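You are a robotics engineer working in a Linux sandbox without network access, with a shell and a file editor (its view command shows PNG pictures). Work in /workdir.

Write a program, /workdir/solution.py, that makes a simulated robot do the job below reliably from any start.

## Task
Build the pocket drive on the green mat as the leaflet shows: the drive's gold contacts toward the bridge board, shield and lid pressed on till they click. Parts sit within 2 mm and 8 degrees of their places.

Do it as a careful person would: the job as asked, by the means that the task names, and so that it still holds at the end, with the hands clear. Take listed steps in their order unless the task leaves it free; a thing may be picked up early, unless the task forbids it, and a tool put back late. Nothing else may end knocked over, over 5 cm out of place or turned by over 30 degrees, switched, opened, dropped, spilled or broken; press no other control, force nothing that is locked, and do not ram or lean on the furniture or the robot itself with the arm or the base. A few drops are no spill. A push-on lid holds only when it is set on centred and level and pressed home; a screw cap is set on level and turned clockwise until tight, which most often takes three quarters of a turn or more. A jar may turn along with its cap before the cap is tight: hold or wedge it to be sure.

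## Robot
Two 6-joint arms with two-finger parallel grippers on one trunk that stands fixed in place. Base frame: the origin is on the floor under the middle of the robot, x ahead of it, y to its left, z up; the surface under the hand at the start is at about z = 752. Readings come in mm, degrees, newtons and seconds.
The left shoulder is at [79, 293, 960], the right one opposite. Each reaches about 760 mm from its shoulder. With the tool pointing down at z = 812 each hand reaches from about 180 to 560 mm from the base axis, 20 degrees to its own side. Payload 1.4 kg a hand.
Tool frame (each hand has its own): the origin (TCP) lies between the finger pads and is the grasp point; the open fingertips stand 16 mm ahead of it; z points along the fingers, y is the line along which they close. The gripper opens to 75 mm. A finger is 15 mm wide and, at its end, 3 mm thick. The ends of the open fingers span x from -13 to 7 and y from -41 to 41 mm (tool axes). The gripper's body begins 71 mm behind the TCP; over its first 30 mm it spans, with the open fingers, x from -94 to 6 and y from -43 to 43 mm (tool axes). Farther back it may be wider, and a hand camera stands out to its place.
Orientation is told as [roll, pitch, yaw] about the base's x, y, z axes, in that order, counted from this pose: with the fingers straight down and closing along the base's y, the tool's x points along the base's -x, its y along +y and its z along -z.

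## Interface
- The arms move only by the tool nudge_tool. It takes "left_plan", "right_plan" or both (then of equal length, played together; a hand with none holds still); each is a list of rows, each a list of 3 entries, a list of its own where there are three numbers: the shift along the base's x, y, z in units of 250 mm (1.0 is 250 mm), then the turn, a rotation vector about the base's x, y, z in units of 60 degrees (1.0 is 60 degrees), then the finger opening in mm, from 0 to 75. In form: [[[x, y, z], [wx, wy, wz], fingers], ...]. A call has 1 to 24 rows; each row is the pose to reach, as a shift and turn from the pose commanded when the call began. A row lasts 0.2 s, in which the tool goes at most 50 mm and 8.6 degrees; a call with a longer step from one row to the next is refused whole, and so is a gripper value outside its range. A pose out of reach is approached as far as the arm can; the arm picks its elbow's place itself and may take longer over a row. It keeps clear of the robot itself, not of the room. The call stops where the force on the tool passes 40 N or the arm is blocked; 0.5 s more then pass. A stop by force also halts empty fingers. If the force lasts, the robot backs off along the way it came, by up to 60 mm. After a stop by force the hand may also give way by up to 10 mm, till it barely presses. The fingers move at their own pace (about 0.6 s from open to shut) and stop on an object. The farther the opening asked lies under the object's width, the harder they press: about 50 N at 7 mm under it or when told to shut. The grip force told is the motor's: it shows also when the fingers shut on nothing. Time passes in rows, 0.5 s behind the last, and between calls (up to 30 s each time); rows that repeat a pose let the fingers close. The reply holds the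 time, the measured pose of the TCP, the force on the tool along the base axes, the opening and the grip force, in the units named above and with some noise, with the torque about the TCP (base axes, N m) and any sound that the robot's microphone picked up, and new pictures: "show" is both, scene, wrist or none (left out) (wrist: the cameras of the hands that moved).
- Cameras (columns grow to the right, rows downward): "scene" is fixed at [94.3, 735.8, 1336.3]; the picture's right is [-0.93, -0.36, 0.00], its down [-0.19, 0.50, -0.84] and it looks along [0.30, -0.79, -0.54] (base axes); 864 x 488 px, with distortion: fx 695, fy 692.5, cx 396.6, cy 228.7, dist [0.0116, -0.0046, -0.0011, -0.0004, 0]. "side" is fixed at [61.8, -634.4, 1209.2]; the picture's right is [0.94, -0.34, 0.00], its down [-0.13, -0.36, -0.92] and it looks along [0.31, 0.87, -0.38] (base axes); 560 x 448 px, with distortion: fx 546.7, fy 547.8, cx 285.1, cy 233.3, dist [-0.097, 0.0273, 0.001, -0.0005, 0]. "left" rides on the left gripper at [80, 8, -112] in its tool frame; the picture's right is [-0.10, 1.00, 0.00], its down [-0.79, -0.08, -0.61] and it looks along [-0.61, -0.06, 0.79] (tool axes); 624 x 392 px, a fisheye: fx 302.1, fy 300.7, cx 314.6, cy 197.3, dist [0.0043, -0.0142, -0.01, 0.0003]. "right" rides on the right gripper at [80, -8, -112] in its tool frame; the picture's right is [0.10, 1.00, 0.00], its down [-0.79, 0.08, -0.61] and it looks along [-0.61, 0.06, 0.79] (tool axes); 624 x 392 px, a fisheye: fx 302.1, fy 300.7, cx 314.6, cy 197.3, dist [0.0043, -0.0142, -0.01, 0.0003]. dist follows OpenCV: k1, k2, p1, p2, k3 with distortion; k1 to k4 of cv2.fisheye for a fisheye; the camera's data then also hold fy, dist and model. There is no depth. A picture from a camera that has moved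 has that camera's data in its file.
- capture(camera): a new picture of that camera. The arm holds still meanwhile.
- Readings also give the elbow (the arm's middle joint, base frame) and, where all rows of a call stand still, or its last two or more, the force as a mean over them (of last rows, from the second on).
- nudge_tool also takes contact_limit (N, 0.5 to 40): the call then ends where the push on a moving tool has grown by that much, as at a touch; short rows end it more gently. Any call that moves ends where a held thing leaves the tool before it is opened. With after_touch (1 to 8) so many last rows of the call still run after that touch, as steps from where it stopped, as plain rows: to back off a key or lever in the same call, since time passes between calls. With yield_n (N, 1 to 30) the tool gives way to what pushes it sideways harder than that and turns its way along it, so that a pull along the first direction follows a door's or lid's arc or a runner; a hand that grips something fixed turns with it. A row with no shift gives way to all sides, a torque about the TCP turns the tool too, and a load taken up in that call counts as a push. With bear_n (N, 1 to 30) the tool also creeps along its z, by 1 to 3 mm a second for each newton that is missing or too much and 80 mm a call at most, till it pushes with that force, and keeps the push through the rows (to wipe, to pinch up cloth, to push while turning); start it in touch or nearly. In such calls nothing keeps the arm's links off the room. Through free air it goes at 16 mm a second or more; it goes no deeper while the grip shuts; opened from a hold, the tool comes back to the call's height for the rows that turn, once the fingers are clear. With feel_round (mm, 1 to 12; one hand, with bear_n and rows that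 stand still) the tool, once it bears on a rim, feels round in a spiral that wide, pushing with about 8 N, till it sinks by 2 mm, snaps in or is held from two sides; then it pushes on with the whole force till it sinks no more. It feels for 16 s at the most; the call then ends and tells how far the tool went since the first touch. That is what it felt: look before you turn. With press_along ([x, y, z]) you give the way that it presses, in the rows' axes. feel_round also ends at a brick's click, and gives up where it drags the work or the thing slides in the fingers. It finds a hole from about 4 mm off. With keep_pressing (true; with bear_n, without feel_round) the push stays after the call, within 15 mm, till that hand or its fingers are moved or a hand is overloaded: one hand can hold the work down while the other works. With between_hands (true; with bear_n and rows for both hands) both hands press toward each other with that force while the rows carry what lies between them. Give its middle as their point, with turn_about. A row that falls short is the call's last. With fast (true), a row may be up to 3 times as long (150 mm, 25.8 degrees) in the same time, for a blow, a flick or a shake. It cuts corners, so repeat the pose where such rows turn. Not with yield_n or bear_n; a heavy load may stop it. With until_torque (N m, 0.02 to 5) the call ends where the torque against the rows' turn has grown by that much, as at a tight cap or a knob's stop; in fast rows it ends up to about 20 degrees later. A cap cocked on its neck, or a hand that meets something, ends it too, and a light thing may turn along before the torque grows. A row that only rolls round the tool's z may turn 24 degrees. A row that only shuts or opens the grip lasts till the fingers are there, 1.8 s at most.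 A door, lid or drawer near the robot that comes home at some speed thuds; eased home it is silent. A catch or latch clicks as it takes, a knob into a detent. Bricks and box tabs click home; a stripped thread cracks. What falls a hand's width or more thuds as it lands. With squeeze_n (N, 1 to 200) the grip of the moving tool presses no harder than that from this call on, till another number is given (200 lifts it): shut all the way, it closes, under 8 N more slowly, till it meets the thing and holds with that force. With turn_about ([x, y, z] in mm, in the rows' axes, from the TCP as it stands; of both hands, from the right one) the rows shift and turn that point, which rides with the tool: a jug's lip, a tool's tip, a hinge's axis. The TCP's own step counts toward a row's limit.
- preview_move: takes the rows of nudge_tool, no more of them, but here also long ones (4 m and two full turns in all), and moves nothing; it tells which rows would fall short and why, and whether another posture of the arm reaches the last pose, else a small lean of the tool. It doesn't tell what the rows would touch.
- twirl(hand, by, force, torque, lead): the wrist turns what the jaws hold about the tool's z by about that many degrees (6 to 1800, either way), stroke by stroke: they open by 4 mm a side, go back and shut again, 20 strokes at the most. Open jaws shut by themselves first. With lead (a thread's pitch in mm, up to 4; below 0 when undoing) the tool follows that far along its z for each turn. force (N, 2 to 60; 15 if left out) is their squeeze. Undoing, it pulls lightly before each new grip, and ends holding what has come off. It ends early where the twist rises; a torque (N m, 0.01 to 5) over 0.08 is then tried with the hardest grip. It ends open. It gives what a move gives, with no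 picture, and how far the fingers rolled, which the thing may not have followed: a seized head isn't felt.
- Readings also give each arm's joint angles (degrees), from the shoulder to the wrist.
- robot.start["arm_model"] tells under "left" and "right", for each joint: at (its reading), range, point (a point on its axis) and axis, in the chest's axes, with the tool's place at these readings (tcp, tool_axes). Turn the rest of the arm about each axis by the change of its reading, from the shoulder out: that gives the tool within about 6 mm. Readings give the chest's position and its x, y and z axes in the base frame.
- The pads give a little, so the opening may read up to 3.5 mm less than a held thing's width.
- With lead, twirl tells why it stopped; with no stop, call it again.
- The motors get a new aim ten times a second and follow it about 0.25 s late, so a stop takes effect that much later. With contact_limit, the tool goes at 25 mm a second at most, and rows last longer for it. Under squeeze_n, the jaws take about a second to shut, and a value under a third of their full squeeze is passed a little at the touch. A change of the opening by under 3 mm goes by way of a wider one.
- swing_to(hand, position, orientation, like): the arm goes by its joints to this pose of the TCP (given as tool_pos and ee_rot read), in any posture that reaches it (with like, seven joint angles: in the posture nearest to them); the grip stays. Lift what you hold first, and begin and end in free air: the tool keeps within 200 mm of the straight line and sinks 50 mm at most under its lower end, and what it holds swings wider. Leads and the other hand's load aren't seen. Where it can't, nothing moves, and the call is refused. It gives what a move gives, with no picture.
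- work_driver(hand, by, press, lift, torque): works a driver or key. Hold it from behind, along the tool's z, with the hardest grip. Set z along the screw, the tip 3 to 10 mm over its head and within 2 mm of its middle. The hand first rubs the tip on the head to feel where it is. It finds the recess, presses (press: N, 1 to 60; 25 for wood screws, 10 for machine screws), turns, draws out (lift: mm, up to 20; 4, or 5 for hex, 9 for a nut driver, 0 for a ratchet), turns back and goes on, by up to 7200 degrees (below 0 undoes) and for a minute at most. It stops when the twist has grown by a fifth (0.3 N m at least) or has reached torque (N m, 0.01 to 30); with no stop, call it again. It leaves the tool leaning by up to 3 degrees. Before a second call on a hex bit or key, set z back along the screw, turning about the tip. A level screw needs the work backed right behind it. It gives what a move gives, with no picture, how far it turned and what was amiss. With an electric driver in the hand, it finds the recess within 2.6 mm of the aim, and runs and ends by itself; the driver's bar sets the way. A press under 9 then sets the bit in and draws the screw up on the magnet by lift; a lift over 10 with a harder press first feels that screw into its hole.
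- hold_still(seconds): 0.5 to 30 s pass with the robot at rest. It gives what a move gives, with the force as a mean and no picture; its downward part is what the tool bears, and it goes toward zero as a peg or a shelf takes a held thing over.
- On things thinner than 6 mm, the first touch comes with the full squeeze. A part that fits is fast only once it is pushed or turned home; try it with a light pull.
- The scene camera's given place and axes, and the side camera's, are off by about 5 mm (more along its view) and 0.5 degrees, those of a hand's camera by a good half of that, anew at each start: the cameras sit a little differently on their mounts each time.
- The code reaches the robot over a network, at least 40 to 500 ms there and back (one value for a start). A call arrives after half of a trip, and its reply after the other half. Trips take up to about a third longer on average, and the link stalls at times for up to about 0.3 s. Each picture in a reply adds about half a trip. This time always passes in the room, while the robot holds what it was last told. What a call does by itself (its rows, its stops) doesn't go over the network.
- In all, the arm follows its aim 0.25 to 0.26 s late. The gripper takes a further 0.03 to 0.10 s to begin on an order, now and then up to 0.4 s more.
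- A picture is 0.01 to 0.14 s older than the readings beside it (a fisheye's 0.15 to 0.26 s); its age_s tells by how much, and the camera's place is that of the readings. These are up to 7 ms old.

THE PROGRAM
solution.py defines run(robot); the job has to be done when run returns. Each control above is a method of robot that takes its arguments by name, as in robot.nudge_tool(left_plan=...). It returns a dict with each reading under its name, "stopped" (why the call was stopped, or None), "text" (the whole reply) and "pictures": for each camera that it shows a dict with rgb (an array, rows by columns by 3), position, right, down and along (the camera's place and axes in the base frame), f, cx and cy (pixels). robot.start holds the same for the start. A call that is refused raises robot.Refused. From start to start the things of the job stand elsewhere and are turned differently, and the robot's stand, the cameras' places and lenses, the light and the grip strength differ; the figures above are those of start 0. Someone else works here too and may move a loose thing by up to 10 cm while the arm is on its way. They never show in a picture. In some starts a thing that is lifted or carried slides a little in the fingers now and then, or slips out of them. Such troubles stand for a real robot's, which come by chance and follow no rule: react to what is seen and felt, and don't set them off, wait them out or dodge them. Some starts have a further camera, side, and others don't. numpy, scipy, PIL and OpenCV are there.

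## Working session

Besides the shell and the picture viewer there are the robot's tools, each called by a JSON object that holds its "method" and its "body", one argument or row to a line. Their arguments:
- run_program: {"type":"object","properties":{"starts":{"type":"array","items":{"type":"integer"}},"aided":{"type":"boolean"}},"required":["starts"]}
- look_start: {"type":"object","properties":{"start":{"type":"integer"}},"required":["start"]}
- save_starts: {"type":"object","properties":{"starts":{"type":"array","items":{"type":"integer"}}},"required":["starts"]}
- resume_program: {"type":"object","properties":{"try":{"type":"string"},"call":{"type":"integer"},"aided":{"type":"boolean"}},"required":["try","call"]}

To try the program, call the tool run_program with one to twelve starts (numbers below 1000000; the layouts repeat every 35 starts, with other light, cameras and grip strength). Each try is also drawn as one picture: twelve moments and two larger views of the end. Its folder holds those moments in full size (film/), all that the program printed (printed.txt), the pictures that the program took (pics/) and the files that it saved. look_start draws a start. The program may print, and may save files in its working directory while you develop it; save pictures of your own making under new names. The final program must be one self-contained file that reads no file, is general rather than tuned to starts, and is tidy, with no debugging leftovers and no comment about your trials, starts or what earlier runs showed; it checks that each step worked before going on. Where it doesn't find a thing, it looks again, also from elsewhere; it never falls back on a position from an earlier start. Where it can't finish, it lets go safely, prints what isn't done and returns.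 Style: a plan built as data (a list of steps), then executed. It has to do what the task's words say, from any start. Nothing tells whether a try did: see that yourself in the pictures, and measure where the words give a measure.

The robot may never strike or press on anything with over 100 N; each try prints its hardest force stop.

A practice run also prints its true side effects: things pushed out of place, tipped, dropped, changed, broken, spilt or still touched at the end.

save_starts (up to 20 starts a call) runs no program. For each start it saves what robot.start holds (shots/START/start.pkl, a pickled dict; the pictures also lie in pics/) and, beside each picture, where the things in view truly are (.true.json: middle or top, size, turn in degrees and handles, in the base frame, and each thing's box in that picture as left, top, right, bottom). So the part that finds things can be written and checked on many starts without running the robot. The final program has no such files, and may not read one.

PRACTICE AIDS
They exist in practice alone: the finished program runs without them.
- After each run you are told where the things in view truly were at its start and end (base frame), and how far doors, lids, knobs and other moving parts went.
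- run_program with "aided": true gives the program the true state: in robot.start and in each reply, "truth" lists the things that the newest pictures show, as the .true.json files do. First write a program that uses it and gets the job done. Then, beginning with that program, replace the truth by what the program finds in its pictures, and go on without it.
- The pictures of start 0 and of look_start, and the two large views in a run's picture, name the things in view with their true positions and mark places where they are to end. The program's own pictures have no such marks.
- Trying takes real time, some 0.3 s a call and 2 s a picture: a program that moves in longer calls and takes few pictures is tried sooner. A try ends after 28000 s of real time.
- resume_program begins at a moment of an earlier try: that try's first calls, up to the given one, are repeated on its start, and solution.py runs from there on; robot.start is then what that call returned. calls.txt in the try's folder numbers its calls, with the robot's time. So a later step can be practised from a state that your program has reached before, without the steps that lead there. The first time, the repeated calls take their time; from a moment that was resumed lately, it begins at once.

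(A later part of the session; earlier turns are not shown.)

```bash
cd /workdir && sed -n 1,320p src/g_job.py
```

```text
# ---------------------------------------------------------------- handling

SQUEEZE = 30.0
OVERSHOOT = 2.5
CLEAR = 17.0
HOVER = 22.0
HIGH = 110.0
PRESS_LIMIT = 32.0
TOUCH_SPOT = (-11.0, 0.0, FLOOR)
SAG_ON_GRIP = 0.7
# The lid and the drive go in one end first. Their ways, as (shift outward, height, lean) of that end's edge:
LID_HOOKED = (2.0, 3.0, 4.5)
LID_WAY = [(0.0, 3.0, 4.5), (-2.2, 3.0, 4.5), (-2.4, 2.2, 3.0), (-2.4, 1.4, 1.5), (-2.2, 0.0, 0.0), (-2.0, -OVERSHOOT, 0.0)]
DRIVE_HOVER, DRIVE_HOOKED = (-2.3, 12.0, 4.5), (-2.3, 5.5, 4.5)
DRIVE_WAY_IN = [(-0.3, 5.5, 4.5), (1.6, 5.5, 4.5), (1.6, 5.0, 4.5), (1.4, 2.5, 4.5), (1.2, 0.0, 4.5)]
DRIVE_WAY_DOWN = [(0.8, -0.5, 3.0), (0.5, -1.0, 1.5), (0.3, -1.5, 0.0), (0.3, -OVERSHOOT, 0.0)]
PRESS_SPOTS = {SHIELD: (0.0, 0.0), LID: (0.0, 28.0, -28.0)}
# How far a fitted part may seem to be from its seat: sideways, upward at its highest corner, and in yaw.
TOLERANCES = {BOARD: (1.7, 2.6, 5.0), BUMPER: (1.7, 1.9, 7.0), DRIVE: (2.0, 3.5, 3.0)}


def end_first(seat, edge, step):
    """A part's pose near its seat, with the end at x = `edge` lower than the other."""
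    (shift, height, lean), way = step, np.sign(edge)
    return seat @ pose((edge + shift * way, 0, height), (0, lean * way, 0)) @ flat(-edge, 0, 0)


def height_at(off, x):
    """How high a part that is so far off its seat stands at x along it."""
    return off[2] - x * math.radians(off[4])


class Aim:
    """Where to land a part next, given the landings that missed its seat."""

    def __init__(self, sigmas):
        self.grid = np.mgrid[-2:2.01:0.1, -2:2.01:0.1].transpose(1, 2, 0)
        self.belief = np.exp(-np.square(self.grid / sigmas).sum(-1) / 2)

    def missed(self, offset):
        self.belief *= 1 - 0.85 * (np.abs(self.grid - offset).max(-1) < 0.6)

    def target(self, seat):
        chance = cv2.GaussianBlur(self.belief, (0, 0), 5)
        return seat @ flat(*self.grid[np.unravel_index(chance.argmax(), chance.shape)], 0)


class Builder:
    def __init__(self, robot):
        self.robot, self.world = robot, World(robot)
        self.planner = Planner(self.world)
        self.parked, self.started, self.case_placed, self.last_sight = set(), False, False, None

    # -------- moving and looking

    def park(self, arm):
        if arm in self.parked:
            return
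        if arm.hand[2, 3] < TABLE + HIGH:
            arm.rise(12.0)
        goal = flat(300, 380 * arm.side, TABLE + 197)
        inward = arm.base[:2] - arm.aim[:2, 3]
        inward *= max(0.0, 1 - 400 / norm(inward))
        lifted = moved(arm.aim, (*inward, max(0.0, TABLE + HIGH - arm.aim[2, 3])))
        arm.must_play(arm.line(arm.aim, lifted) + arm.arc(lifted, goal))
        self.parked.add(arm)

    def visit(self, arm, hand, opening=None, clearance=0.0):
        """Brings a hand to a true pose, with the other one out of the way, and looks from there."""
        self.park(self.world.arms[arm.side > 0])
        if arm in self.parked:
            clearance = max(clearance, 60.0)
        self.parked.discard(arm)
        self.world.active = arm
        arm.travel(hand, opening, clearance)
        return self.world.see(arm)

    def look_at(self, point, distance=190.0, arms=None, unlike=()):
        """A picture of a point, from another side than these yaws if that can be; None if no camera gets there."""
        options = []
        for arm in arms or self.world.arms:
            margin = 50.0 * (self.world.close_looks[arm] < 2)
            options.append((*self.planner.viewpoint(arm, np.array(point), distance + margin, unlike), arm))
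        cost, hand, arm = min(options, key=lambda option: option[0])
        if not np.isfinite(cost):
            return None
        try:
            return self.visit(arm, hand, 75.0, 25.0 * (self.world.close_looks[arm] < 2))
        except Trouble:
            if arm.reply["stopped"]:
                raise
            return None

    def look_round(self, point, count, distance=170.0, unlike=()):
        """Pictures of a point from so many sides, by an arm whose errors are known."""
        unlike = list(unlike)
        for _ in range(count):
            arms = [arm for arm in self.world.arms if self.world.close_looks[arm] >= 4]
            sight = self.look_at(point, distance, arms, unlike) or self.look_at(point, distance, unlike=unlike)
            if sight is not None:
                unlike.append(yaw_of(sight.arm.hand))
                yield sight

    def take_in(self, sight, wanted=None):
        """Checks all that should show well in a picture, and notes what else it seems to show."""
        world = self.world
        for thing in sorted(world.loose, key=lambda t: (not t.measured, not t.kind.big, -t.score)):
            if thing.upset or not (thing.kind.big or world.close_looks[sight.arm]):
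                continue
            near = norm(thing.middle - sight.camera[:3, 3]) < (320 if thing.kind.big else 250)
            if thing is not wanted and not (near and world.in_view(sight, thing) > 0.9):
                continue
            if thing.measured:
                if thing.kind.big and not world.spot(sight, thing):
                    if self.case_placed:
                        world.lose(thing)
                    else:
                        thing.measured, thing.score = False, 1.0
            elif world.missing(thing.kind) and not world.taken(thing.middle, thing.kind):
                if not world.hunt(sight, thing, 50.0 + 90.0 * (thing is wanted)):
                    thing.score -= 0.5 + 1.0 * (thing is wanted)
        known = world.known()
        world.loose = [t for t in world.loose if t in known or (
            t.score > 0.3 and world.missing(t.kind) and not any(other.covers(t.middle, 4) for other in known))]
        world.glance(sight.view, sight.camera, sight.gain)
        lead = next((t for kind in (DRIVE, BOARD) for t in world.known(kind) if t.place[2, 3] > ON_REST - 3), None)
        if lead is not None and not self.case_placed:
            frame = lead.place @ inv(ON_TRAY[lead.kind])
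            for kind in (kind for kind in ON_TRAY if world.missing(kind) and not world.fixtures):
                world.add(kind, frame @ ON_TRAY[kind], 1.95)
            world.fixtures = [(frame @ TRAY[0], TRAY[1])]

    def sweep_points(self):
        low, high = self.world.mat_bounds()
        shares = [(0.3, 0.8), (0.72, 0.8), (0.72, 0.5), (0.3, 0.5), (0.3, 0.2), (0.72, 0.2)]
        return [(*(low + share * (high - low)), TABLE) for share in np.array(shares)]

    def find(self, kind):
        """Looks, first where something like it was seen and then all over the mat, till all of a kind are known."""
        world = self.world
        sweep = [(point, distance) for distance in (270.0, 210.0) for point in self.sweep_points()]
        for _ in range(30):
            hints = [t for t in world.loose if t.kind is kind and t not in world.known()]
            if not world.missing(kind) or not (hints or sweep):
                break
            hint = max(hints, key=lambda t: t.score, default=None)
            if hint is not None:
                sight = self.look_at(hint.place[:3, 3])
                if sight is None:
                    world.loose.remove(hint)
            else:
                sight = self.look_at(*sweep.pop(0), unlike=[yaw_of(arm.hand) for arm in world.arms])
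            if sight is not None:
                self.take_in(sight, hint)
                self.calibrate(sight.arm)
        for _ in range(world.missing(kind)):
            world.lose(world.add(kind, flat(*self.sweep_points()[3]), 0.0))

    def calibrate(self, arm):
        """Looks at large parts from several sides till the arm's errors are known."""
        world = self.world
        for attempt in range(8):
            if world.close_looks[arm] >= 4:
                return
            large = sorted((t for t in world.loose if t.kind.big and not t.upset),
                           key=lambda t: norm(t.middle - arm.base) - 100 * t.score)
            if large:
                thing = large[attempt // 2 % len(large)]
                sight = self.look_at(thing.place[:3, 3], arms=[arm], unlike=[yaw_of(arm.hand)] * bool(attempt))
            else:
                thing, sight = None, self.look_at(self.sweep_points()[attempt % 6], 270.0, arms=[arm])
            if sight is not None:
                self.take_in(sight, thing)
        if world.close_looks[arm] < 2:
            raise Trouble(f"the {arm.name} arm could not take its bearings")

    def examine(self, thing):
        """Finds an upset part, and works out from several sides how it lies."""
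        world, last = self.world, thing.middle
        thing.measured = False
        nearest = sorted(self.sweep_points(), key=lambda point: norm(point - last))
        for point, distance in [(last, 190.0), (last, 230.0)] + [(point, 250.0) for point in nearest * 2]:
            sight = self.look_at(point, distance, unlike=[yaw_of(arm.hand) for arm in world.arms] * (distance > 200))
            if sight is None:
                continue
            world.steady(sight)
            guesses = world.search(sight, thing)
            if guesses and apart(guesses[0].place, sight.camera)[0] > 215 and not thing.kind.big:
                sight = self.look_at(guesses[0].place[:3, 3], 170.0) or sight
                world.steady(sight)
                guesses = world.search(sight, thing)
            if not guesses:
                continue
            for other in itertools.chain([sight], self.look_round(guesses[0].place[:3, 3], 2, 160.0 + 30 * thing.kind.big,
                                                                  [yaw_of(sight.arm.hand)])):
                if other is not sight:
                    world.steady(other)
                for guess in guesses:
                    guess.add(other.view, other.gain, inv(other.camera), 0.25)
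            best = min(guesses, key=lambda guess: np.mean(guess.misfits))
            trace("examined", [(g.kind.up, np.array(g.misfits)) for g in guesses], to_state(best.place))
            trace_truth(thing.kind.name.split()[-1])
            if sum(misfit < 1 for misfit in best.misfits) >= 2:
                return world.adopt(thing, best)
        raise Trouble(f"the {thing.kind.name} was not found")

    # -------- taking up and putting down

    def pick(self, move):
        """Takes a part up. Tells False, with nothing in the hand, if it is not where the move was planned for."""
        world, arm, thing = self.world, move.arm, move.thing
        trace("move", arm.name, thing.kind.name, to_six(move.pick), to_six(move.goal), move.cost, move.seat is not None)
        if world.close_looks[arm] < 4:
            self.calibrate(arm)
            return False
        planned = thing.place
        sight = self.visit(arm, planned @ move.pick @ flat(0, 0, HOVER), 75.0, 10.0 * thing.upset)
        world.steady(sight, thing)
        if thing.upset:
            world.measure(sight, thing, 0.3)
        elif not world.spot(sight, thing, 0.3):
            world.lose(thing)
            raise Trouble(f"the {thing.kind.name} is not where it was")
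        distance, angle = apart(planned, thing.place)
        trace("pick", thing.kind.name, to_six(thing.place), "moved", distance, angle, "doubt", world.height_doubt(arm))
        trace_truth(thing.kind.name.split()[-1])
        if distance > 8 or angle > 10:
            return False
        arm.set_fingers(move.opening)
        self.grasp(move, thing.place, move.pick)
        return True

    def grasp(self, move, place, grip):
        """Comes down round a part with the fingers open, grips it and lifts it a little."""
        world, arm, thing = self.world, move.arm, move.thing
        thing.move = move
        try:
            arm.settle(moved(place @ grip, (0, 0, SAG_ON_GRIP)), thing.kind.half[2] + 4.0)
            arm.set_fingers(0.0, squeeze_n=SQUEEZE)
            off = to_six(inv(grip) @ inv(place) @ arm.hand)
            trace("gripped", off, arm.width, move.width)
            if arm.width < EMPTY or abs(arm.width + PAD_GIVE - move.width) > (6.0 if thing.upset else 1.5):
                raise Trouble(f"the fingers did not close on the {thing.kind.name} as they should")
        except Trouble:
            thing.failed_holds.append(move.hold)
            world.lose(thing)
            raise
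        thing.failed_holds = []
        world.take(arm, thing, inv(grip @ from_six(off * (1, 0, 1, 0, 1, 0))))
        arm.rise(14.0, look=True)
        self.check_held(world.see(arm))

    def check_held(self, sight):
        thing = sight.arm.held
        in_hand = self.world.measure_held(sight)
        if in_hand is not None:
            thing.in_hand = in_hand
        elif not thing.upset:
            thing.upset = True
            raise Trouble(f"the {thing.kind.name} does not sit in the fingers as it should")

    def let_go(self, arm, gap):
        arm.ease_open(min(75.0, arm.width + gap))
        self.world.release(arm)
        arm.rise(18.0)

    def set_down(self, move):
        arm, thing = move.arm, move.thing
        hand = move.goal @ move.grip
        self.check_held(self.visit(arm, moved(hand, (0, 0, HOVER)), clearance=10.0 * thing.upset))
        points = np.vstack([carry(thing.in_hand, thing.kind.shape.points), finger_points(2.0)])
        arm.drop_to(moved(hand, (0, 0, TABLE - carry(hand, points)[:, 2].min() - 2.0)), 16.0, look=False)
        for _ in range(3):
            if arm.pressing() < 1.0:
                arm.shift(2.0)
        self.let_go(arm, 9.5)

    # -------- fitting

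    def locate_case(self, sight):
        world = self.world
        world.disturb(world.case, 0.3)
        if not world.spot(sight, world.case, 0.12):
            world.lose(world.case)
            raise Trouble("the case is not where it was")

    def observe(self, arm, where):
        """Looks how far the held part is from a pose in the case. The lid hides the case, so the readings have to do."""
        sight, thing = self.world.see(arm), arm.held
        self.last_sight = sight
        if thing.kind.big:
            self.check_held(sight)
        if thing.kind is not LID:
            self.locate_case(sight)
        trace_truth(thing.kind.name.split()[-1], "lower", "bridge")
        return to_six(inv(where) @ inv(self.world.case.place) @ thing.place)

    def hand_for(self, arm, where):
        return self.world.case.place @ where @ inv(arm.held.in_hand)

    def lower(self, arm, where, height, touching=False):
        """Brings the held part down to this height over a pose in the case, where it may be `touching` something."""
        goal = moved(where, (0, 0, height))
        arm.drop_to(self.hand_for(arm, goal), max(8.0, CLEAR - goal[2, 3]))
        arm.learn_lag(touching)

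    def touch_down(self, move):
        """Rests a small part on the case's floor to learn how high it sits in the fingers, and regrips it if need be."""
        arm, thing, spot = move.arm, move.thing, pose(TOUCH_SPOT, move.seat[:3, :3])
        for _ in range(3):
            self.lower(arm, spot, -3.5, touching=True)
            for _ in range(3):
                if arm.pressing() < 2.2:
                    arm.shift(2.0, look=True)
            off = self.observe(arm, spot)
            thing.in_hand = thing.gripped = thing.in_hand @ flat(0, 0, -off[2])
            wrong = (inv(thing.in_hand) - move.grip)[2, 3]
            trace("touch", off, "pressing", arm.pressing(), "grip off by", wrong)
```

```bash
cd /workdir && sed -n 321,613p src/g_job.py
```

```text
            self.check_held(self.last_sight)
            if -2.3 < wrong < 2.0:
                return
            self.regrip(move)
        raise Trouble(f"the {thing.kind.name} cannot be held at the right height")

    def regrip(self, move):
        """Lets go of the part where it stands on the case's floor, and grips it anew."""
        place = flat(*move.thing.place[:2, 3], TABLE + FLOOR, yaw_of(move.thing.place))
        move.arm.ease_open(move.width + PICK_GAPS[1])
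        self.grasp(move, place, move.grip)

    def follow(self, move, poses):
        """Takes the held part through these poses in the case, and tells how far from its seat it is then."""
        move.arm.must_play([move.arm.command_for(self.hand_for(move.arm, where)) for where in poses], look=True)
        return self.observe(move.arm, move.seat)

    def land(self, move, target):
        """Sets a small part on its seat, or on what is in the way, and tells how far from the seat it came to rest."""
        arm, kind = move.arm, move.thing.kind
        self.lower(arm, target, max(-OVERSHOOT, ENTRY[kind] - 4.5), touching=True)
        off = self.observe(arm, move.seat)
        trace("landed", kind.name, off, "pressing", arm.pressing())
        for _ in range(4):
            if kind is BOARD and 0.7 < off[2] < ENTRY[kind] - 0.7 and arm.pressing() < 4.0:
                arm.shift(off[2] + 1.5, look=True)
                off = self.observe(arm, move.seat)
                trace("deeper", off, "pressing", arm.pressing())
        return off

    def land_drive(self, move, target):
        """Lowers one end of the drive between its bumpers, slides it against them and lays the other end down."""
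        arm = move.arm
        edge = DRIVE.half[0] * (1 if to_six(move.grip @ move.thing.in_hand)[4] > -2.0 else -1)
        hover = end_first(target, edge, DRIVE_HOVER)
        for attempt in range(6):
            self.lower(arm, hover, 0.0)
            off = self.observe(arm, hover)
            trace("drive hover", edge, off)
            if (np.abs(off[:2]) < np.multiply((1.2, 0.4), 1 + attempt / 5)).all():
                break
        arm.shift(DRIVE_HOVER[1] + off[2] - DRIVE_HOOKED[1], look=True)
        off = self.observe(arm, move.seat)
        trace("hooked", off, height_at(off, edge), "pressing", arm.pressing())
        if height_at(off, edge) < ENTRY[DRIVE] - 1.5:
            off = self.follow(move, [end_first(target, edge, step) for step in DRIVE_WAY_IN])
            trace("slid in", off, height_at(off, edge), height_at(off, -edge), "pressing", arm.pressing())
            if height_at(off, -edge) < ENTRY[DRIVE] - 1.0:
                off = self.follow(move, [end_first(target, edge, step) for step in DRIVE_WAY_DOWN])
                trace("laid", off, "pressing", arm.pressing())
        return np.r_[0.0, off[1], max(height_at(off, edge), height_at(off, -edge)) - 2.0]

    def land_lid(self, move, target):
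        """Hooks the lid over the board end, so that it passes the socket, draws it against the posts and lays it down."""
        arm, edge = move.arm, LID.half[0] - 1.8
        hooked = end_first(target, edge, LID_HOOKED)
        self.lower(arm, self.lid_aside(move), 0.0)
        self.check_held(sight := self.world.see(arm))
        self.locate_case(sight)
        self.lower(arm, hooked, 7.0)
        trace("lid hover", self.observe(arm, hooked))
        self.lower(arm, hooked, 0.0, touching=True)
        first = off = self.observe(arm, move.seat)
        trace("hooked", off, height_at(off, edge), "pressing", arm.pressing())
        if height_at(off, edge) < LID_HOOKED[1] + 1.8:
            off = self.follow(move, [end_first(target, edge, step) for step in LID_WAY])
            trace("laid", off, "pressing", arm.pressing())
        self.world.disturb(self.world.case, 2.0)
        return np.r_[0.0, first[1], off[2] + 0.5 * abs(off[4]) - 0.5]

    @staticmethod
    def lid_aside(move):
        """A pose of the held lid from which the camera sees one end of the case."""
        return moved(move.seat, (0, 0, 14.0)) @ move.grip @ flat(24, 0, 0) @ inv(move.grip)

    def insert(self, move):
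        world, arm, thing, seat, kind = self.world, move.arm, move.thing, move.seat, move.thing.kind
        first = moved(seat, (0, 0, ENTRY[kind] + 6.0)) if kind.big else pose(np.add(TOUCH_SPOT, (0, 0, 16.0)), seat[:3, :3])
        sight = self.visit(arm, self.hand_for(arm, self.lid_aside(move) if kind is LID else first))
        self.check_held(sight)
        self.locate_case(sight)
        aim, arm.snapped = Aim((0.01 if kind.big else 0.5, 0.5)), False
        land = {LID: self.land_lid, DRIVE: self.land_drive}.get(kind, self.land)
        for attempt in range(5 if kind.big else 9):
            if attempt % 3 == 0 and not kind.big:
                self.touch_down(move)
                self.lower(arm, seat, ENTRY[kind] + 4.0)
                trace("hover", self.observe(arm, seat))
            off = land(move, aim.target(seat))
            if arm.snapped or (off[2] < 1.0 and np.abs(off[:2]).max() < 1.8):
                self.let_go(arm, RELEASE_GAP)
                world.fit_in(thing, seat)
                thing.checked, thing.clicked = False, arm.snapped
                return
            aim.missed(off[:2])
        raise Trouble(f"the {kind.name} does not go into its place")

    def free_seats(self, kind):
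        seats = SEATS[kind]
        if kind is SHIELD and self.world.inside(BOARD):
            seats = [self.world.inside(BOARD)[0].seat @ inv(SEATS[BOARD][0]) @ seat for seat in seats]
        return [seat for seat in seats if all(apart(seat, t.seat)[0] > 5 for t in self.world.inside(kind))]

    # -------- the steps of the plan

    def survey(self):
        world, pictures = self.world, self.robot.start["pictures"]
        if not self.started:
            self.started = True
            views = [View(pictures[name]) for name in ("scene", "side") if name in pictures]
            views = [(view, view.told, mat_gain(view.rgb)) for view in views]
            views += [(sight.view, sight.camera, sight.gain) for sight in map(world.see, world.arms)]
            views = [(view, camera, gain) for view, camera, gain in views if gain is not None]
            for view in views:
                world.map_mat(*view, 1.0)
            for view in views:
                world.glance(*view)
        for kind in [*COUNTS] * 2:
            self.find(kind)
        for t in world.loose:
            trace("found", t.kind.name, t.measured, t.upset, world.state[t.slot])

    def gather(self):
        """Brings all upset parts to stand upright on the mat; those that may lie on others come first."""
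        order = [CASE, LID, DRIVE, SHIELD, BUMPER, BOARD]
        for _ in range(12):
            upset = sorted((t for t in self.world.loose if t.upset), key=lambda t: order.index(t.kind.sort))
            if not upset:
                return
            self.examine(upset[0])
            if upset[0].upset:
                move = self.planner.toward_upright(upset[0])
                if self.pick(move):
                    self.set_down(move)
        raise Trouble(f"the {upset[0].kind.name} cannot be stood upright")

    def place_case(self):
        for _ in range(8):
            todo = [(kind, [seat]) for kind in SEATS if kind is not SHIELD for seat in self.free_seats(kind)]
            todo += [(SHIELD, SEATS[SHIELD])] * (not self.world.inside(SHIELD))
            move = self.planner.toward_site(todo, content=self.case_placed)
            if move is None:
                self.case_placed = True
                return
            if self.pick(move):
                self.set_down(move)
                self.case_placed = move.final
                for sight in self.look_round(move.goal[:3, 3], 1, 190.0):
                    self.locate_case(sight)
        raise Trouble("the case could not be brought within reach")

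    def fit(self, kind, count=1):
        for _ in range(10):
            if len(self.world.inside(kind)) >= count:
                return
            if any(t.upset for t in self.world.loose) or self.world.missing(kind):
                raise Trouble("a part is not where it was")
            move = self.planner.toward_seat(self.world.known(kind), self.free_seats(kind))
            if self.pick(move):
                (self.set_down if move.seat is None else self.insert)(move)
        raise Trouble(f"the {kind.name} could not be brought to the case")

    def check(self, *kinds):
        """Looks from several sides whether these parts sit in their seats, as far as nothing covers them."""
        world = self.world
        things = [t for t in world.fitted if t.kind in kinds and not t.checked and not world.inside(LID)
                  and not (t.kind is BUMPER and world.inside(DRIVE))]
        if not things:
            return
        seats = [min(SEATS[t.kind], key=lambda seat: apart(seat, t.seat)[0]) for t in things]
        guesses = {t: Guess(t.kind, t.shape, seat, 1.5, 0.15) for t, seat in zip(things, seats)}
        for count, sight in enumerate(self.look_round(world.case.middle, 4), 1):
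            self.locate_case(sight)
            for thing, guess in guesses.items():
                guess.add(world.without_neighbours(sight, thing), sight.gain, inv(sight.camera) @ world.case.place, 0.22)
                off = guess.offset
                sizes = np.abs(off[:2]).max(), off[2] + np.radians(np.abs(off[3:5])) @ thing.kind.half[1::-1], abs(off[5])
                thing.checked = sum(m < 1 for m in guess.misfits) >= 2 and np.less(sizes, TOLERANCES[thing.kind]).all()
                trace("checked", thing.kind.name, off, sizes[1], thing.checked)
            if all(thing.checked for thing in things):
                break
        trace_truth("bumper", "bridge", "drive", "shield")
        for thing, guess in guesses.items():
            if thing.checked:
                world.fit_in(thing, guess.start @ from_six(guess.offset * (1, 1, 0, 0, 0, 1)))
            else:
                world.lose(thing)
        if not all(thing.checked for thing in things):
            raise Trouble(f"a {next(t for t in things if not t.checked).kind.name} sits askew")

    def press(self, kind):
        """Presses on a fitted part with the shut fingers till it clicks."""
        world = self.world
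        thing = world.inside(kind)[0]
        arm, yaw = thing.move.arm, yaw_of(thing.move.grip)
        for along in PRESS_SPOTS[kind]:
            if thing.clicked:
                break
            top = thing.place @ flat(along, 0, kind.half[2], yaw)
            sight = self.visit(arm, moved(top, (0, 0, 12.0)), 75.0)
            world.measure(sight, world.case, 0.12)
            top = thing.place @ flat(along, 0, kind.half[2], yaw)
            arm.snapped = False
            arm.set_fingers(1.0)
            arm.drop_to(moved(top, (0, 0, -4.0)), 14.0, look=False)
            while not arm.snapped and arm.force[2] < PRESS_LIMIT and arm.pressing() < 20.0 and arm.hand[2, 3] > top[2, 3] - 6:
                arm.shift(2.5)
            arm.rise(max(0.0, arm.pressing()) + 16.0, look=True)
            thing.clicked = arm.snapped
            trace_truth(kind.name.split()[-1], "lower", "bridge")
        if not thing.clicked:
            world.lose(thing)
            raise Trouble(f"the {kind.name} did not click")
        if kind is SHIELD and not world.inside(BOARD)[0].riders:
            world.fasten(thing, world.inside(BOARD)[0])
            world.inside(BOARD)[0].checked = False

    def clear_hands(self):
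        for arm in self.world.arms:
            self.park(arm)

    # -------- when something went wrong

    def recover(self):
        """Frees the hands and lifts them clear. What they still hold is set down on the mat."""
        world = self.world
        for thing in world.fitted:
            thing.checked = False
        for arm in (arm for arm in world.arms if arm not in self.parked):
            if arm.held is not None and arm.opening == 0:
                arm.play([arm.aim] * 5)
            if arm.held is not None and (arm.opening > 0 or arm.width < EMPTY):
                world.lose(arm.held)
            if arm.held is None and arm.opening < 70:
                arm.ease_open(min(75.0, max(arm.opening, arm.width + PICK_GAPS[1])))
            elif arm.held is not None:
                arm.held.upset, arm.held_width = True, arm.width
            arm.play(arm.way_up(arm.aim[2, 3] + max(0.0, TABLE + 40 - arm.hand[2, 3]))[1] or [arm.aim])
            if arm.held is not None:
                self.set_down(self.planner.rest_for(arm))

    def give_up(self):
        """Lets go of all, low over the mat if that can still be done, and takes the hands away."""
        for attempt in range(3):
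            try:
                if attempt == 2:
                    for arm in self.world.arms:
                        arm.ease_open(75.0)
                        arm.held = None
                else:
                    self.recover()
                return self.clear_hands()
            except (Trouble, self.robot.Refused):
                continue


# ---------------------------------------------------------------- the plan

MOST_TROUBLES = 16

PLAN = [("find the parts", Builder.survey),
        ("stand up parts that fell or sit askew", Builder.gather),
        ("bring the case within reach", Builder.place_case),
        ("bridge board onto its pins", Builder.fit, BOARD),
        ("check the bridge board", Builder.check, BOARD),
        ("shield over the chip", Builder.fit, SHIELD),
        ("press the shield till it clicks", Builder.press, SHIELD),
        *[(f"bumper {count} into its pocket", Builder.fit, BUMPER, count) for count in (1, 2, 3, 4)],
        ("check the bumpers", Builder.check, BOARD, BUMPER),
        ("drive between the bumpers, contacts toward the board", Builder.fit, DRIVE),
        ("check the drive", Builder.check, DRIVE),
        ("lid on", Builder.fit, LID),
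        ("press the lid till it clicks", Builder.press, LID),
        ("hands clear", Builder.clear_hands)]


def run(robot):
    """Works through the plan. After a trouble it starts at the top again; each step skips what is done already."""
    builder, number = Builder(robot), 0
    for attempt in range(MOST_TROUBLES):
        try:
            if attempt:
                builder.recover()
            for number, (name, action, *arguments) in enumerate(PLAN):
                trace("=====", name)
                action(builder, *arguments)
            print("The pocket drive is built.")
            return
        except (Trouble, robot.Refused) as trouble:
            trace("TROUBLE", trouble)
            print(f"{PLAN[number][0]}: {trouble}"[:120])
    builder.give_up()
    print("Not done: " + "; ".join(name for name, *_ in PLAN[number:-1]))
```

```bash
cd /workdir && cat dev/t60.py dev/t31.py dev/t61.py dev/lib.py; cat dev/sum.py dev/tr.sh; ls runs
```

```text
from t31 import *
import show
run=sys.argv[1]; a,b=map(int,sys.argv[2:4]); C=calls(run); F=[f for f in fits(run) if f['tag']=='held drive' and a<=f['call']<=b]
fs=sorted((f for f in glob.glob(f'/workdir/runs/{run}/pics/*.png') if not os.path.basename(f).startswith('000')),key=lambda f:int(os.path.basename(f).split('_')[0]))
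pc=sorted({int(l.split()[0]) for l in open(f'/workdir/runs/{run}/trace.txt') if ' PIC' in l})
cur=None
for f in F:
    v=loadpic(fs[pc.index(f['call'])]); m=Shape(finger_blocks(f['width'],body=True)).cover(v,f['tips'],2); m[275:]=True; v=v.masked(m)
    if cur is None or not np.allclose(f['guess'],g): cur=f['T']; g=f['guess']; base=cur
    axes=np.kron(np.eye(2),flat(0,0,0,yaw_of(inv(f['tips'])@g))[:3,:3]); pr=axes.T@spread(2,.4,.6,.7,3,1)@axes
    r=[refine(v,DRIVE.shape,base,pr,start=cur,reach=k) for k in (1,4)]
    best=min(r,key=lambda x:x.misfit); cur=best.T
    tr=[t for t in C[f['call']]['reply']['truth'] if 'drive' in t['name'] and 'small' in t['name']]
    W=C[f['call']]['hand']@inv(f['tips'])@cur
    print(f['call'],'old',to_six(inv(g)@f['T']).round(1)[[0,2,4]],round(f['misfit'],2),'| new',to_six(inv(g)@cur).round(1),[round(x.misfit,2) for x in r],'tilt',round(tilt_of(W),1),tr and tr[0]['tilt'])
from show import *
def calls(run):
    out={}
    with open(f'/workdir/runs/{run}/calls.pkl','rb') as f:
        while True:
            try: c=pickle.load(f); out[c['call']]=c
            except EOFError: return out
def masked_view(run,f,held=True):
    v=picture(run,f['call'])
    m=Shape(finger_blocks(f['width'],body=True)).cover(v,f['tips'],2); m[275:]=True
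    if held and f['held']:
        k=next(k for k in COUNTS if k.name==f['held']); m|=k.shape.cover(v,f['tips']@f['in_hand'],3)
    return v.masked(m)
FITTINGS=Shape(CASE.shape.blocks[2:]); INSIDE=Shape([decal('floor',rect(-50,50,-27,27),FLOOR)])
def evidence(view,T):
    view=view.masked(~INSIDE.cover(view,T))
    fs=[refine(view,FITTINGS,T@flat(0,0,0,a),spread(.7,.7,.7,.3,.3,.5),reach=1,steps=3) for a in (0,180)]
    return fs
if __name__=='__main__':
  for run in ('013_start0','013_start2','013_start31','014_start0','014_start2','014_start31'):
    C=calls(run); n=0
    for f in fits(run):
        if f['tag'] in('measure case','hunt case') and f['T'] is not None and len(f['blocks'])==len(CASE.shape.blocks) and f['misfit']<0.5 and not(run.startswith('013') and f['call']>18):
            tr=[t for t in C[f['call']]['reply'].get('truth',[]) if t['name']=='lower case half']
            if not tr: continue
            ok=abs(wrap(yaw_of(f['camera']@f['T'])-tr[0]['yaw']))<90
            t=time.time(); fs=evidence(masked_view(run,f),f['T'])
            if not ok: fs=fs[::-1]
            print(run,f['call'],'ok' if ok else 'FLIP',int(norm(f['T'][:3,3])),[x and (round(x.misfit,2),int(x.explained/1000),round(x.seen,2)) for x in fs],round(time.time()-t,2))
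from t31 import *
run='021_start19'; C=calls(run); ims=[]
for n in (12,17,20,47):
    v=picture(run,n); cam=v.told
    p=v.project(carry(inv(cam),np.array([434,240,756.])))
    x,y=p.astype(int); im=np.pad(v.rgb,((60,60),(60,60),(0,0)))[max(y,0):y+120,max(x,0):x+120,::-1]
    if im.shape[:2]==(120,120): ims.append(cv2.resize(im,None,fx=3,fy=3,interpolation=cv2.INTER_CUBIC))
    plot=Plot(400,470,200,280,2.0); g=mat_gain(v.rgb); maps,_=plot.paint(v,cam,757,g,72); s,x,y,_=plot.search(maps,BUMPER,1)[0]
    for tile in (24,):
      f=identify(v,BUMPER,BUMPER.shape,inv(cam)@flat(x,y,752),spread(8,8,2,.7,.7,20),range(0,360,30)); W=cam@f.T
      print(n,round(s,2),W[:2,3].round(1),round(yaw_of(W)),round(f.misfit,2),[round(refine(v,BUMPER.shape,f.T,spread(2,2,2,.7,.7,5),tile=t).misfit,2) for t in (16,12,8)])
cv2.imwrite('/workdir/view/s1.png',np.hstack(ims))
import sys,os,glob,pickle,json,time
os.environ.setdefault('OPENBLAS_NUM_THREADS','1')
for _f in sorted(glob.glob('/workdir/src/[a-z]_*.py')): exec(compile(open(_f).read(),_f,'exec'))
sys.path.insert(0,'/workdir/dev')
from crop import hcat,vcat
def loadpic(path):
    path=path[:-4] if path.endswith('.png') else path
    d=json.load(open(path+'.json')); d['rgb']=cv2.imread(path+'.png')[...,::-1]
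    return View(d)
def overlay(view,items,s=5,pad=10,box=None,plain=False):
    px=np.vstack([view.project(carry(T,sh.points)) for sh,T in items])
    lo=np.maximum(px.min(0)-pad,0).astype(int); hi=np.minimum(px.max(0)+pad,(view.width,view.height)).astype(int)
    if box is not None: lo,hi=np.array(box[:2]),np.array(box[2:])
    im=cv2.resize(view.rgb[lo[1]:hi[1],lo[0]:hi[0],::-1],None,fx=s,fy=s,interpolation=cv2.INTER_CUBIC)
    if plain: return im
    for sh,T in items:
        c,o=sh.draw(view,T,np.r_[lo,hi-lo],s); l=sh.label[o][c]
        e=np.zeros(l.shape,bool); e[:-1]|=l[1:]!=l[:-1]; e[:,:-1]|=l[:,1:]!=l[:,:-1]
        im[e]=(0,0,255)
    return im
def rectify(view,T,x0,x1,y0,y1,z,s):
    X,Y=np.meshgrid(np.arange(x0,x1,1/s)+.5/s,np.arange(y1,y0,-1/s)-.5/s)
    px=view.project(carry(T,np.dstack([X,Y,np.full_like(X,z)]))).astype(np.float32)
    return cv2.remap(view.rgb[...,::-1],px[...,0],px[...,1],cv2.INTER_CUBIC)
np.set_printoptions(suppress=True,precision=2,linewidth=170)
"""sum.py RUN... : short account of runs: troubles, landings of big parts, and the last truth in the case frame"""
import sys,re,glob,os
from t31 import *
for run in sys.argv[1:]:
  for d in sorted(glob.glob(f'/workdir/runs/{run}*')):
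    run=os.path.basename(d); print('==',run)
    for l in open(d+'/trace.txt'):
        if re.search(os.environ.get('P','TROUBLE|drive hover|hooked|slid in|laid|checked drive'),l): print('  ',re.sub(r' +',' ',l.strip()).replace('[ ','[')[:int(os.environ.get('W',130))])
    last={}
    for n,c in calls(run).items():
        tr=c['reply'].get('truth') or []
        if any(t['name']=='lower case half' for t in tr): last=tr
    if last and not os.environ.get('Q'):
        case=next(t for t in last if t['name']=='lower case half'); out=[]
        for t in last:
            if t is not case and math.dist(t['centre'][:2],case['centre'][:2])<62:
                q=carry(inv(flat(*case['centre'],case['yaw'])),t['centre']); out.append(f"{t['name'].split()[-1][:3]} {q[0]:.0f},{q[1]:.0f},{t['centre'][2]-752:.0f} y{wrap(t['yaw']-case['yaw']):.0f} t{t['tilt']}")
        print('   end:',' | '.join(out))
#!/bin/sh
# tr.sh RUN FROM TO : trace lines of these calls, shortened
awk -v a=${2:-0} -v b=${3:-9999} '$1>=a && $1<=b' /workdir/runs/$1/trace.txt | sed -E 's/ +/ /g; s/\[ /[/g; s/ \]/]/g; s/ q \[[^]]*\]//; s/(lower case half|blue corner |green bridge |brass chip |small bare |ribbed case )/ /' | grep -v -E "${V:-^$}" | cut -c1-${W:-170}
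003_start3
004_start0
005_start0
005_start14
005_start19
005_start31
006_start15
006_start32
006_start7
007_start15
008_start15
009_start0
009_start7
010_start15
011_start0
012_start0
012_start2
013_start0
013_start2
013_start31
014_start0
014_start2
014_start31
015_start1
015_start2
015_start3
015_start31
016_start3
017_start2
017_start4
017_start5
017_start7
018_start7
019_start7
020_start2
020_start4
020_start5
020_start7
021_start17
021_start19
021_start8
021_start9
```

```bash
cd /workdir && for r in runs/020_* runs/021_start8 runs/021_start9 runs/021_start17; do echo == $r; awk '/===== lid on/{f=1} f' $r/trace.txt | grep -E "lid hover|hooked|laid|truth lid|truth.*lid|heard" | cut -c1-210 | head -40; done
```

```text
== runs/020_start2
314     truth lid 401,55 y-97 t0 z0
315     truth lid 401,55 y-97 t0 z0
322     truth half 324,-58 y-136 t0 z0 | board in 43.8,0.8 y0 t0 z4 | lid in 4.2,0.1 y0 t6 z14
322 lid hover [-0.14  0.05  6.6   0.2  -0.16  0.05]
323     truth half 324,-58 y-136 t0 z0 | board in 43.8,0.8 y0 t0 z4 | lid in 2.8,0.0 y0 t6 z7
323 hooked [ 1.59 -0.1   6.98  0.24  4.32  0.03] [ 1.44 -0.06  2.97] pressing -0.22
324     truth half 324,-58 y-136 t0 z0 | board in 42.4,0.7 y0 t0 z4 | lid in 0.0,0.0 y0 t0 z7
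324 laid [-1.11  0.25  0.01  0.29 -1.28 -0.11] pressing 2.26
331   . r 1100.00 [323.6 -59.7 767.5  43.8] miss [ 1.4 -1.4  6.2] F [ 0.  -0.8 17.4] w 0.10 41.50 q [43 39 97 42 90  4]   heard: snap
332     truth half 324,-58 y-136 t0 z0 | board in 43.8,0.8 y0 t0 z4 | lid in 0.0,0.0 y0 t0 z6
== runs/020_start4
200     truth lid 541,-176 y-102 t0 z0
208     truth half 416,0 y149 t0 z0 | board in 43.0,0.2 y0 t0 z4 | lid in 4.5,0.3 y0 t5 z16
208 lid hover [ 0.33 -0.01  7.18 -0.13 -0.27 -0.05]
209     truth half 416,0 y149 t0 z0 | board in 43.0,0.2 y0 t0 z4 | lid in 3.9,1.2 y0 t5 z9
209 hooked [ 2.15  0.68  7.22 -0.15  4.24 -0.04] [2.   0.64 3.28] pressing -0.09
210     truth half 416,0 y149 t0 z0 | board in 43.0,0.2 y0 t0 z4 | lid in 0.0,0.0 y-1 t1 z6
210 laid [-0.97  0.44  0.15 -0.22 -0.43 -0.27] pressing 2.44
219   . r 732.60 [416.2  -3.6 766.  -31.5] miss [-0.5 -0.5 12.2] F [ 1.8 -2.2 18.4] w 0.30 26.30 q [35 58 64 59 89 62]   heard: snap
220     truth half 415,0 y149 t0 z0 | board in 42.7,-1.2 y0 t0 z4 | lid in 0.0,-0.0 y-1 t0 z6
== runs/020_start5
202     truth lid 426,-162 y109 t0 z0
210     truth half 359,-53 y-150 t0 z0 | board in 43.0,0.6 y0 t0 z4 | lid in 3.6,0.2 y1 t5 z16
210 lid hover [-1.03  0.09  7.53 -0.34 -0.09  0.17]
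211     truth half 359,-53 y-150 t0 z0 | board in 43.0,0.6 y0 t0 z4 | lid in 4.5,-0.3 y0 t5 z9
211 hooked [ 2.57 -0.39  7.58  0.18  4.44 -0.15] [ 2.41 -0.52  3.46] pressing 0.42
212     truth half 359,-53 y-149 t0 z0 | board in 43.0,-0.2 y-1 t0 z4 | lid in -0.5,-0.9 y-1 t1 z6
212 laid [-1.38  0.3   0.21  0.38  0.06 -0.19] pressing 2.59
220   . r 664.30 [359.4 -54.2 766.7  30.6] miss [ 0.4 -1.5 10. ] F [ 0.5  0.4 16.4] w 0.10 13.50 q [37 48 82 53 87  4]   heard: snap
221     truth half 359,-53 y-149 t0 z0 | board in 43.0,-0.2 y0 t0 z4 | lid in 0.0,0.0 y-1 t0 z6
== runs/020_start7
388     truth lid 342,-86 y47 t0 z0
397     truth half 324,38 y-150 t0 z0 | board in 43.4,-0.8 y-1 t0 z4 | lid in 4.0,-1.1 y0 t5 z17
397 lid hover [-0.24 -0.11  7.89  0.16 -0.44  0.08]
398     truth half 324,38 y-150 t0 z0 | board in 43.4,-0.8 y-1 t0 z4 | lid in 5.3,-0.8 y0 t5 z10
398 hooked [2.54 0.3  8.08 0.31 4.36 0.08] [2.39 0.39 4.04] pressing 0.85
399     truth half 324,38 y-150 t0 z0 | board in 43.4,-0.8 y-1 t0 z4 | lid in 0.9,-0.5 y0 t1 z6
399 laid [-0.69  0.13  0.03  0.43 -0.15  0.41] pressing 2.38
406   . l 1447.80 [320.9  36.9 766.9  30.1] miss [-1.5  1.3  7.9] F [ 1.4  1.9 16.2] w 0.00 10.50 q [ 38  36 105  38  87  68]   heard: snap
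407     truth half 323,38 y-150 t0 z0 | board in 43.4,-0.8 y-1 t0 z4 | lid in 0.0,-0.0 y0 t0 z6
== runs/021_start8
346     truth lid 601,-88 y-70 t0 z0
357     truth lid 416,-50 y-120 t0 z0
365     truth half 382,97 y-95 t0 z0 | board in 43.2,-0.2 y0 t0 z4 | lid in 4.0,0.3 y1 t3 z15
365 lid hover [ 1.03 -0.04  5.3  -0.28 -0.24  0.13]
366     truth half 382,97 y-95 t0 z0 | board in 43.2,-0.2 y0 t0 z4 | lid in 4.1,-0.6 y1 t3 z9
366 hooked [ 3.1  -1.22  6.56 -0.18  4.25  0.13] 2.61 pressing -0.68
367     truth half 382,97 y-95 t0 z0 | board in 42.2,-0.3 y0 t0 z4 | lid in 0.1,-1.0 y0 t4 z6
367 laid [-3.22 -0.26  2.63  0.    4.24  0.28] pressing 4.98
369     truth half 382,98 y-95 t0 z0 | board in 43.2,-0.2 y0 t0 z4 | lid in 3.2,-1.7 y1 t4 z16
369 lid hover [-0.48 -1.4   7.12 -0.53 -0.2   0.11]
370     truth half 382,98 y-95 t0 z0 | board in 43.2,-0.2 y0 t0 z4 | lid in 4.1,-0.6 y0 t4 z10
370 hooked [ 2.61 -1.03  8.11 -0.13  4.38 -0.16] 4.05 pressing 0.91
371     truth half 382,98 y-95 t0 z0 | board in 43.2,-0.2 y0 t0 z4 | lid in 0.0,0.0 y1 t5 z6
371 laid [-3.48 -0.21  3.79  0.2   4.67  0.4 ] pressing 5.93
373     truth half 382,99 y-95 t0 z0 | board in 43.2,-0.2 y0 t0 z4 | lid in 4.2,-1.6 y0 t4 z14
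373 lid hover [-0.52 -0.81  5.43 -0.04 -0.31 -0.13]
374     truth half 382,99 y-95 t0 z0 | board in 43.2,-0.2 y0 t0 z4 | lid in 4.0,0.3 y0 t4 z9
374 hooked [ 1.82  0.55  7.27 -0.11  4.29  0.01] 3.29 pressing -0.09
375     truth half 382,99 y-95 t0 z0 | board in 43.2,-0.2 y0 t0 z4 | lid in -0.0,0.0 y0 t5 z6
375 laid [-3.43 -0.02  3.24  0.06  4.41  0.41] pressing 5.45
377     truth half 382,99 y-95 t0 z0 | board in 42.2,-0.3 y0 t0 z4 | lid in 2.2,-1.8 y0 t4 z17
377 lid hover [-0.53 -0.86  7.46 -0.09 -0.44 -0.25]
378     truth half 382,99 y-95 t0 z0 | board in 42.2,-0.3 y0 t0 z4 | lid in 3.1,-0.7 y0 t4 z10
378 hooked [ 2.72 -0.26  8.56 -0.06  4.47  0.03] 4.40 pressing 1.28
379     truth half 381,99 y-95 t0 z0 | board in 42.2,-0.3 y0 t0 z4 | lid in 0.1,-1.0 y0 t5 z6
379 laid [-2.42 -1.18  3.4   0.12  4.61  0.52] pressing 5.49
381     truth half 381,100 y-95 t0 z0 | board in 42.3,-1.3 y0 t0 z4 | lid in 3.1,-0.7 y0 t5 z15
381 lid hover [-0.5   0.03  6.45 -0.17 -0.14  0.19]
382     truth half 381,100 y-95 t0 z0 | board in 42.3,-1.3 y0 t0 z4 | lid in 2.0,0.2 y0 t5 z9
382 hooked [ 1.63  0.03  7.83 -0.27  4.35  0.16] 3.79 pressing 0.69
383     truth half 381,100 y-95 t0 z0 | board in 42.3,-1.3 y0 t0 z4 | lid in 0.1,-1.0 y0 t0 z7
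383 laid [-1.75 -0.18  0.66 -0.14  0.01  0.5 ] pressing 3.26
384   . l 1225.20 [379.1  97.8 759.5 -94.4] miss [-0.3 -0.3  0.2] F [-0.3 -0.2  0.3] w 68.40 0.00 q [ 30  35 107  32  74 -62]   heard: snap
== runs/021_start9
143     truth lid 582,-159 y-117 t0 z0
157     truth lid 399,-95 y-120 t0 z0
164     truth half 444,42 y-120 t0 z0 | board in 43.9,-0.1 y0 t0 z4 | lid in 5.0,-0.6 y0 t5 z15
164 lid hover [ 0.3   0.23  7.06 -0.16 -0.18  0.02]
165     truth half 444,42 y-120 t0 z0 | board in 43.9,-0.1 y0 t0 z4 | lid in 4.1,-1.1 y0 t5 z12
165 hooked [ 2.4  -0.7  10.48 -0.05  4.38  0.02] 6.42 pressing 3.33
167     truth half 444,42 y-120 t0 z0 | board in 43.9,-0.1 y0 t0 z4 | lid in 5.8,-0.1 y0 t6 z16
167 lid hover [ 1.01 -0.4   7.82 -0.15  0.18 -0.17]
168     truth half 444,42 y-120 t0 z0 | board in 43.9,-0.1 y0 t0 z4 | lid in 2.2,0.1 y0 t5 z9
168 hooked [ 0.55  0.3   7.88 -0.12  4.38  0.02] 3.82 pressing 0.50
169     truth half 444,41 y-120 t0 z0 | board in 43.0,-0.6 y0 t0 z4 | lid in -0.0,0.0 y0 t0 z7
169 laid [-1.49  0.35  0.2  -0.42 -0.43  0.24] pressing 2.64
177   . l 497.80 [442.5  39.5 765.9  60.1] miss [0.7 0.4 9.8] F [-0.2  2.1 13.9] w 0.00 21.20 q [28 50 78 49 87 92]   heard: snap
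178     truth half 444,41 y-120 t0 z0 | board in 43.9,-0.1 y0 t0 z4 | lid in -0.0,0.0 y0 t0 z6
== runs/021_start17
151     truth lid 433,-111 y-87 t0 z0
158     truth half 398,5 y-180 t0 z0 | board in 44.0,1.0 y0 t0 z4 | lid in 4.0,-1.0 y0 t6 z15
158 lid hover [-0.61 -1.32  7.95 -0.17 -0.03  0.32]
159     truth half 398,5 y-180 t0 z0 | board in 44.0,1.0 y0 t0 z4 | lid in 5.0,-0.0 y0 t6 z8
159 hooked [ 2.86 -0.31  7.72  0.02  4.71  0.02] 3.35 pressing 0.51
160     truth half 398,5 y-180 t0 z0 | board in 43.0,-0.0 y0 t0 z4 | lid in 0.0,-1.0 y0 t4 z6
160 laid [-1.94  0.21  2.76 -0.06  2.92 -0.31] pressing 5.47
162     truth half 398,5 y-180 t0 z0 | board in 43.0,-0.0 y0 t0 z4 | lid in 4.0,-1.0 y0 t5 z16
162 lid hover [-0.63 -0.94  7.33  0.08 -0.07 -0.02]
163     truth half 398,5 y-180 t0 z0 | board in 43.0,-0.0 y0 t0 z4 | lid in 4.0,-0.0 y0 t5 z8
163 hooked [ 2.11  0.04  7.2  -0.02  4.43  0.19] 3.09 pressing -0.04
164     truth half 398,5 y180 t0 z0 | board in 44.0,0.0 y0 t0 z4 | lid in 1.0,-1.0 y0 t1 z6
164 laid [-0.51  0.01  0.42 -0.01 -0.17 -0.5 ] pressing 2.80
171   . r 482.40 [397.6   7.6 767.2  -0.3] miss [-0.8 -0.5  9. ] F [-1.  -3.3 12.5] w 0.00 34.90 q [39 58 62 59 89 43]   heard: snap
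172     truth half 397,6 y180 t0 z0 | board in 43.0,1.0 y0 t0 z4 | lid in 0.0,0.0 y0 t0 z6
```

```bash
cd /workdir && for r in 020_start2 020_start4 020_start5 020_start7 021_start8 021_start9 021_start17; do echo == $r; grep -E "drive hover|checked (drive|bumper)" runs/$r/trace.txt | sed -E 's/ +/ /g' | tail -n 8 | awk '/checked bumper/{b[n++%4]=$0; next} {o=o"\n"$0} END{for(i=0;i<4;i++) if (b[i]) print b[i]; print o}' | cut -c1-120 | grep -v '^$' | tail -n 3; done; cat dev/show.py | head -40; sed -n '/^38[3-9]/p' runs/021_start8/trace.txt | cut -c1-200
```

```text
== 020_start2
293 checked bumper [ 0.2 0.18 0.51 0.82 -0.4 0.08] True
312 checked drive [-0.05 -0.47 -0.17 0.19 -1.36 -0.19] False
313 checked drive [ 0.11 -0.32 -0.08 0.16 -1.41 -0.24] True
== 020_start4
174 checked bumper [-0.23 0.04 0.49 1.43 0.07 0.02] True
196 checked drive [-0.29 0.66 -0.67 0.14 -0.83 0.16] False
197 checked drive [-0.03 0.42 -0.16 -0.21 -0.91 0.23] True
== 020_start5
186 checked bumper [ 0.24 -0.29 0.44 -2.16 -1.54 -2.13] True
198 checked drive [-0.12 -0.18 -0.13 -0.04 -0.56 -0.2 ] False
199 checked drive [ 0.07 -0.07 0.09 -0.42 -0.75 -0.23] True
== 020_start7
370 checked bumper [-0.89 -0.4 0.81 -1.44 4.92 1.2 ] True
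383 checked drive [ 0.01 -0.51 -0.31 0.61 -1.31 -0.22] False
384 checked drive [ 0.14 -0.41 0.03 0.07 -1.36 -0.24] True
== 021_start8
338 drive hover -39 [-0.01 -0.07 -0.86 0.85 -1.44 0.08]
344 checked drive [-0.02 -0.03 -0.07 -1.25 -1.31 -0.28] 1.41 False
345 checked drive [-0.34 -0.29 1.41 -1.28 0.57 0.06] 2.40 True
== 021_start9
133 drive hover 39 [-0.47 0.05 0.22 -0.11 0.07 0.07]
139 checked drive [ 0.23 0.04 0.52 -0.57 -0.76 0.2 ] 1.30 False
140 checked drive [ 0.22 0.19 0.33 0.06 -0.72 -0.02] 0.85 True
== 021_start17
141 drive hover 39 [ 0.87 0.16 0.42 0.2 -0.48 -0.16]
147 checked drive [ 0.02 0.27 0.05 0.25 -0.96 0.28] 0.83 False
148 checked drive [ 0.21 0.42 0.36 0.08 -1.14 0.24] 1.17 True
from lib import *
def fits(run):
    out=[]
    with open(f'/workdir/runs/{run}/fits.pkl','rb') as f:
        while True:
            try: out.append(pickle.load(f))
            except EOFError: return out
def picture(run,call):
    fs=sorted(f for f in glob.glob(f'/workdir/runs/{run}/pics/*.png') if not os.path.basename(f).startswith('000'))
    fs.sort(key=lambda f:int(os.path.basename(f).split('_')[0]))
    calls=sorted({f['call'] for f in fits(run)}|{int(l.split()[0]) for l in open(f'/workdir/runs/{run}/trace.txt') if ' PIC' in l})
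    if not os.environ.get('BACK'): calls=sorted({int(l.split()[0]) for l in open(f'/workdir/runs/{run}/trace.txt') if ' PIC' in l}); return loadpic(fs[calls.index(call)])
    return loadpic(fs[calls.index(call)-len(calls)])
def shape_of(f): return Shape([Block(*b) for b in f['blocks']])
if __name__=='__main__':
    run=sys.argv[1]; F=fits(run); ims=[]; s=int(os.environ.get('S',3)); box=eval(os.environ.get('BOX','(170,20,460,250)')); cols=int(os.environ.get('C',2))
    for a in sys.argv[2:]:
        plain=a.endswith('p'); c=int(a.rstrip('p')); fs=[f for f in F if f['call']==c]
        v=picture(run,c)
        items=[(shape_of(f),f['T']) for f in fs if f['T'] is not None]
        im=overlay(v,items or [(BUMPER.shape,flat(0,0,100))],s,box=box,plain=plain or not items); cv2.putText(im,a,(5,22),0,.8,(0,255,255),2); ims.append(im)
    cv2.imwrite('/workdir/view/s1.png',vcat([hcat(ims[i:i+cols]) for i in range(0,len(ims),cols)]))
383   . l 1222.70 [379.4  98.2 759.3 -94.3] miss [0.  0.2 3.8] F [-0.2  0.7 11.4] w 63.20 30.80 q [ 30  35 107  32  74 -62] PIC 
383 held lid [-2.34 -0.01  3.64 -0.24 16.81 -0.14] 0.24 0.89
383     truth half 381,100 y-95 t0 z0 | board in 42.3,-1.3 y0 t0 z4 | lid in 0.1,-1.0 y0 t0 z7
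383 laid [-1.75 -0.18  0.66 -0.14  0.01  0.5 ] pressing 3.26
384   . l 1225.20 [379.1  97.8 759.5 -94.4] miss [-0.3 -0.3  0.2] F [-0.3 -0.2  0.3] w 68.40 0.00 q [ 30  35 107  32  74 -62]   heard: snap
385   . l 1226.30 [379.   97.6 772.8 -94.4] miss [-0.4 -0.4 -4.3] F [ 0.5 -0.2 -1.5] w 68.40 0.00 q [ 30  34 106  35  74 -62]  
385 ===== press the lid till it clicks
385 ===== hands clear
386   . l 1228.00 [379.6  97.8 785.8 -94.3] miss [ 0.2 -0.1 -3. ] F [ 1.1 -0.8 -1. ] w 68.40 0.10 q [ 30  32 105  38  74 -62]  
387   . l 1232.10 [301.8 383.6 947.   -2.1] miss [ 1.1  1.1 -0.4] F [ 1.  -0.2 -0.7] w 68.40 0.10 q [-16   5 103  72  90 -16]  
```

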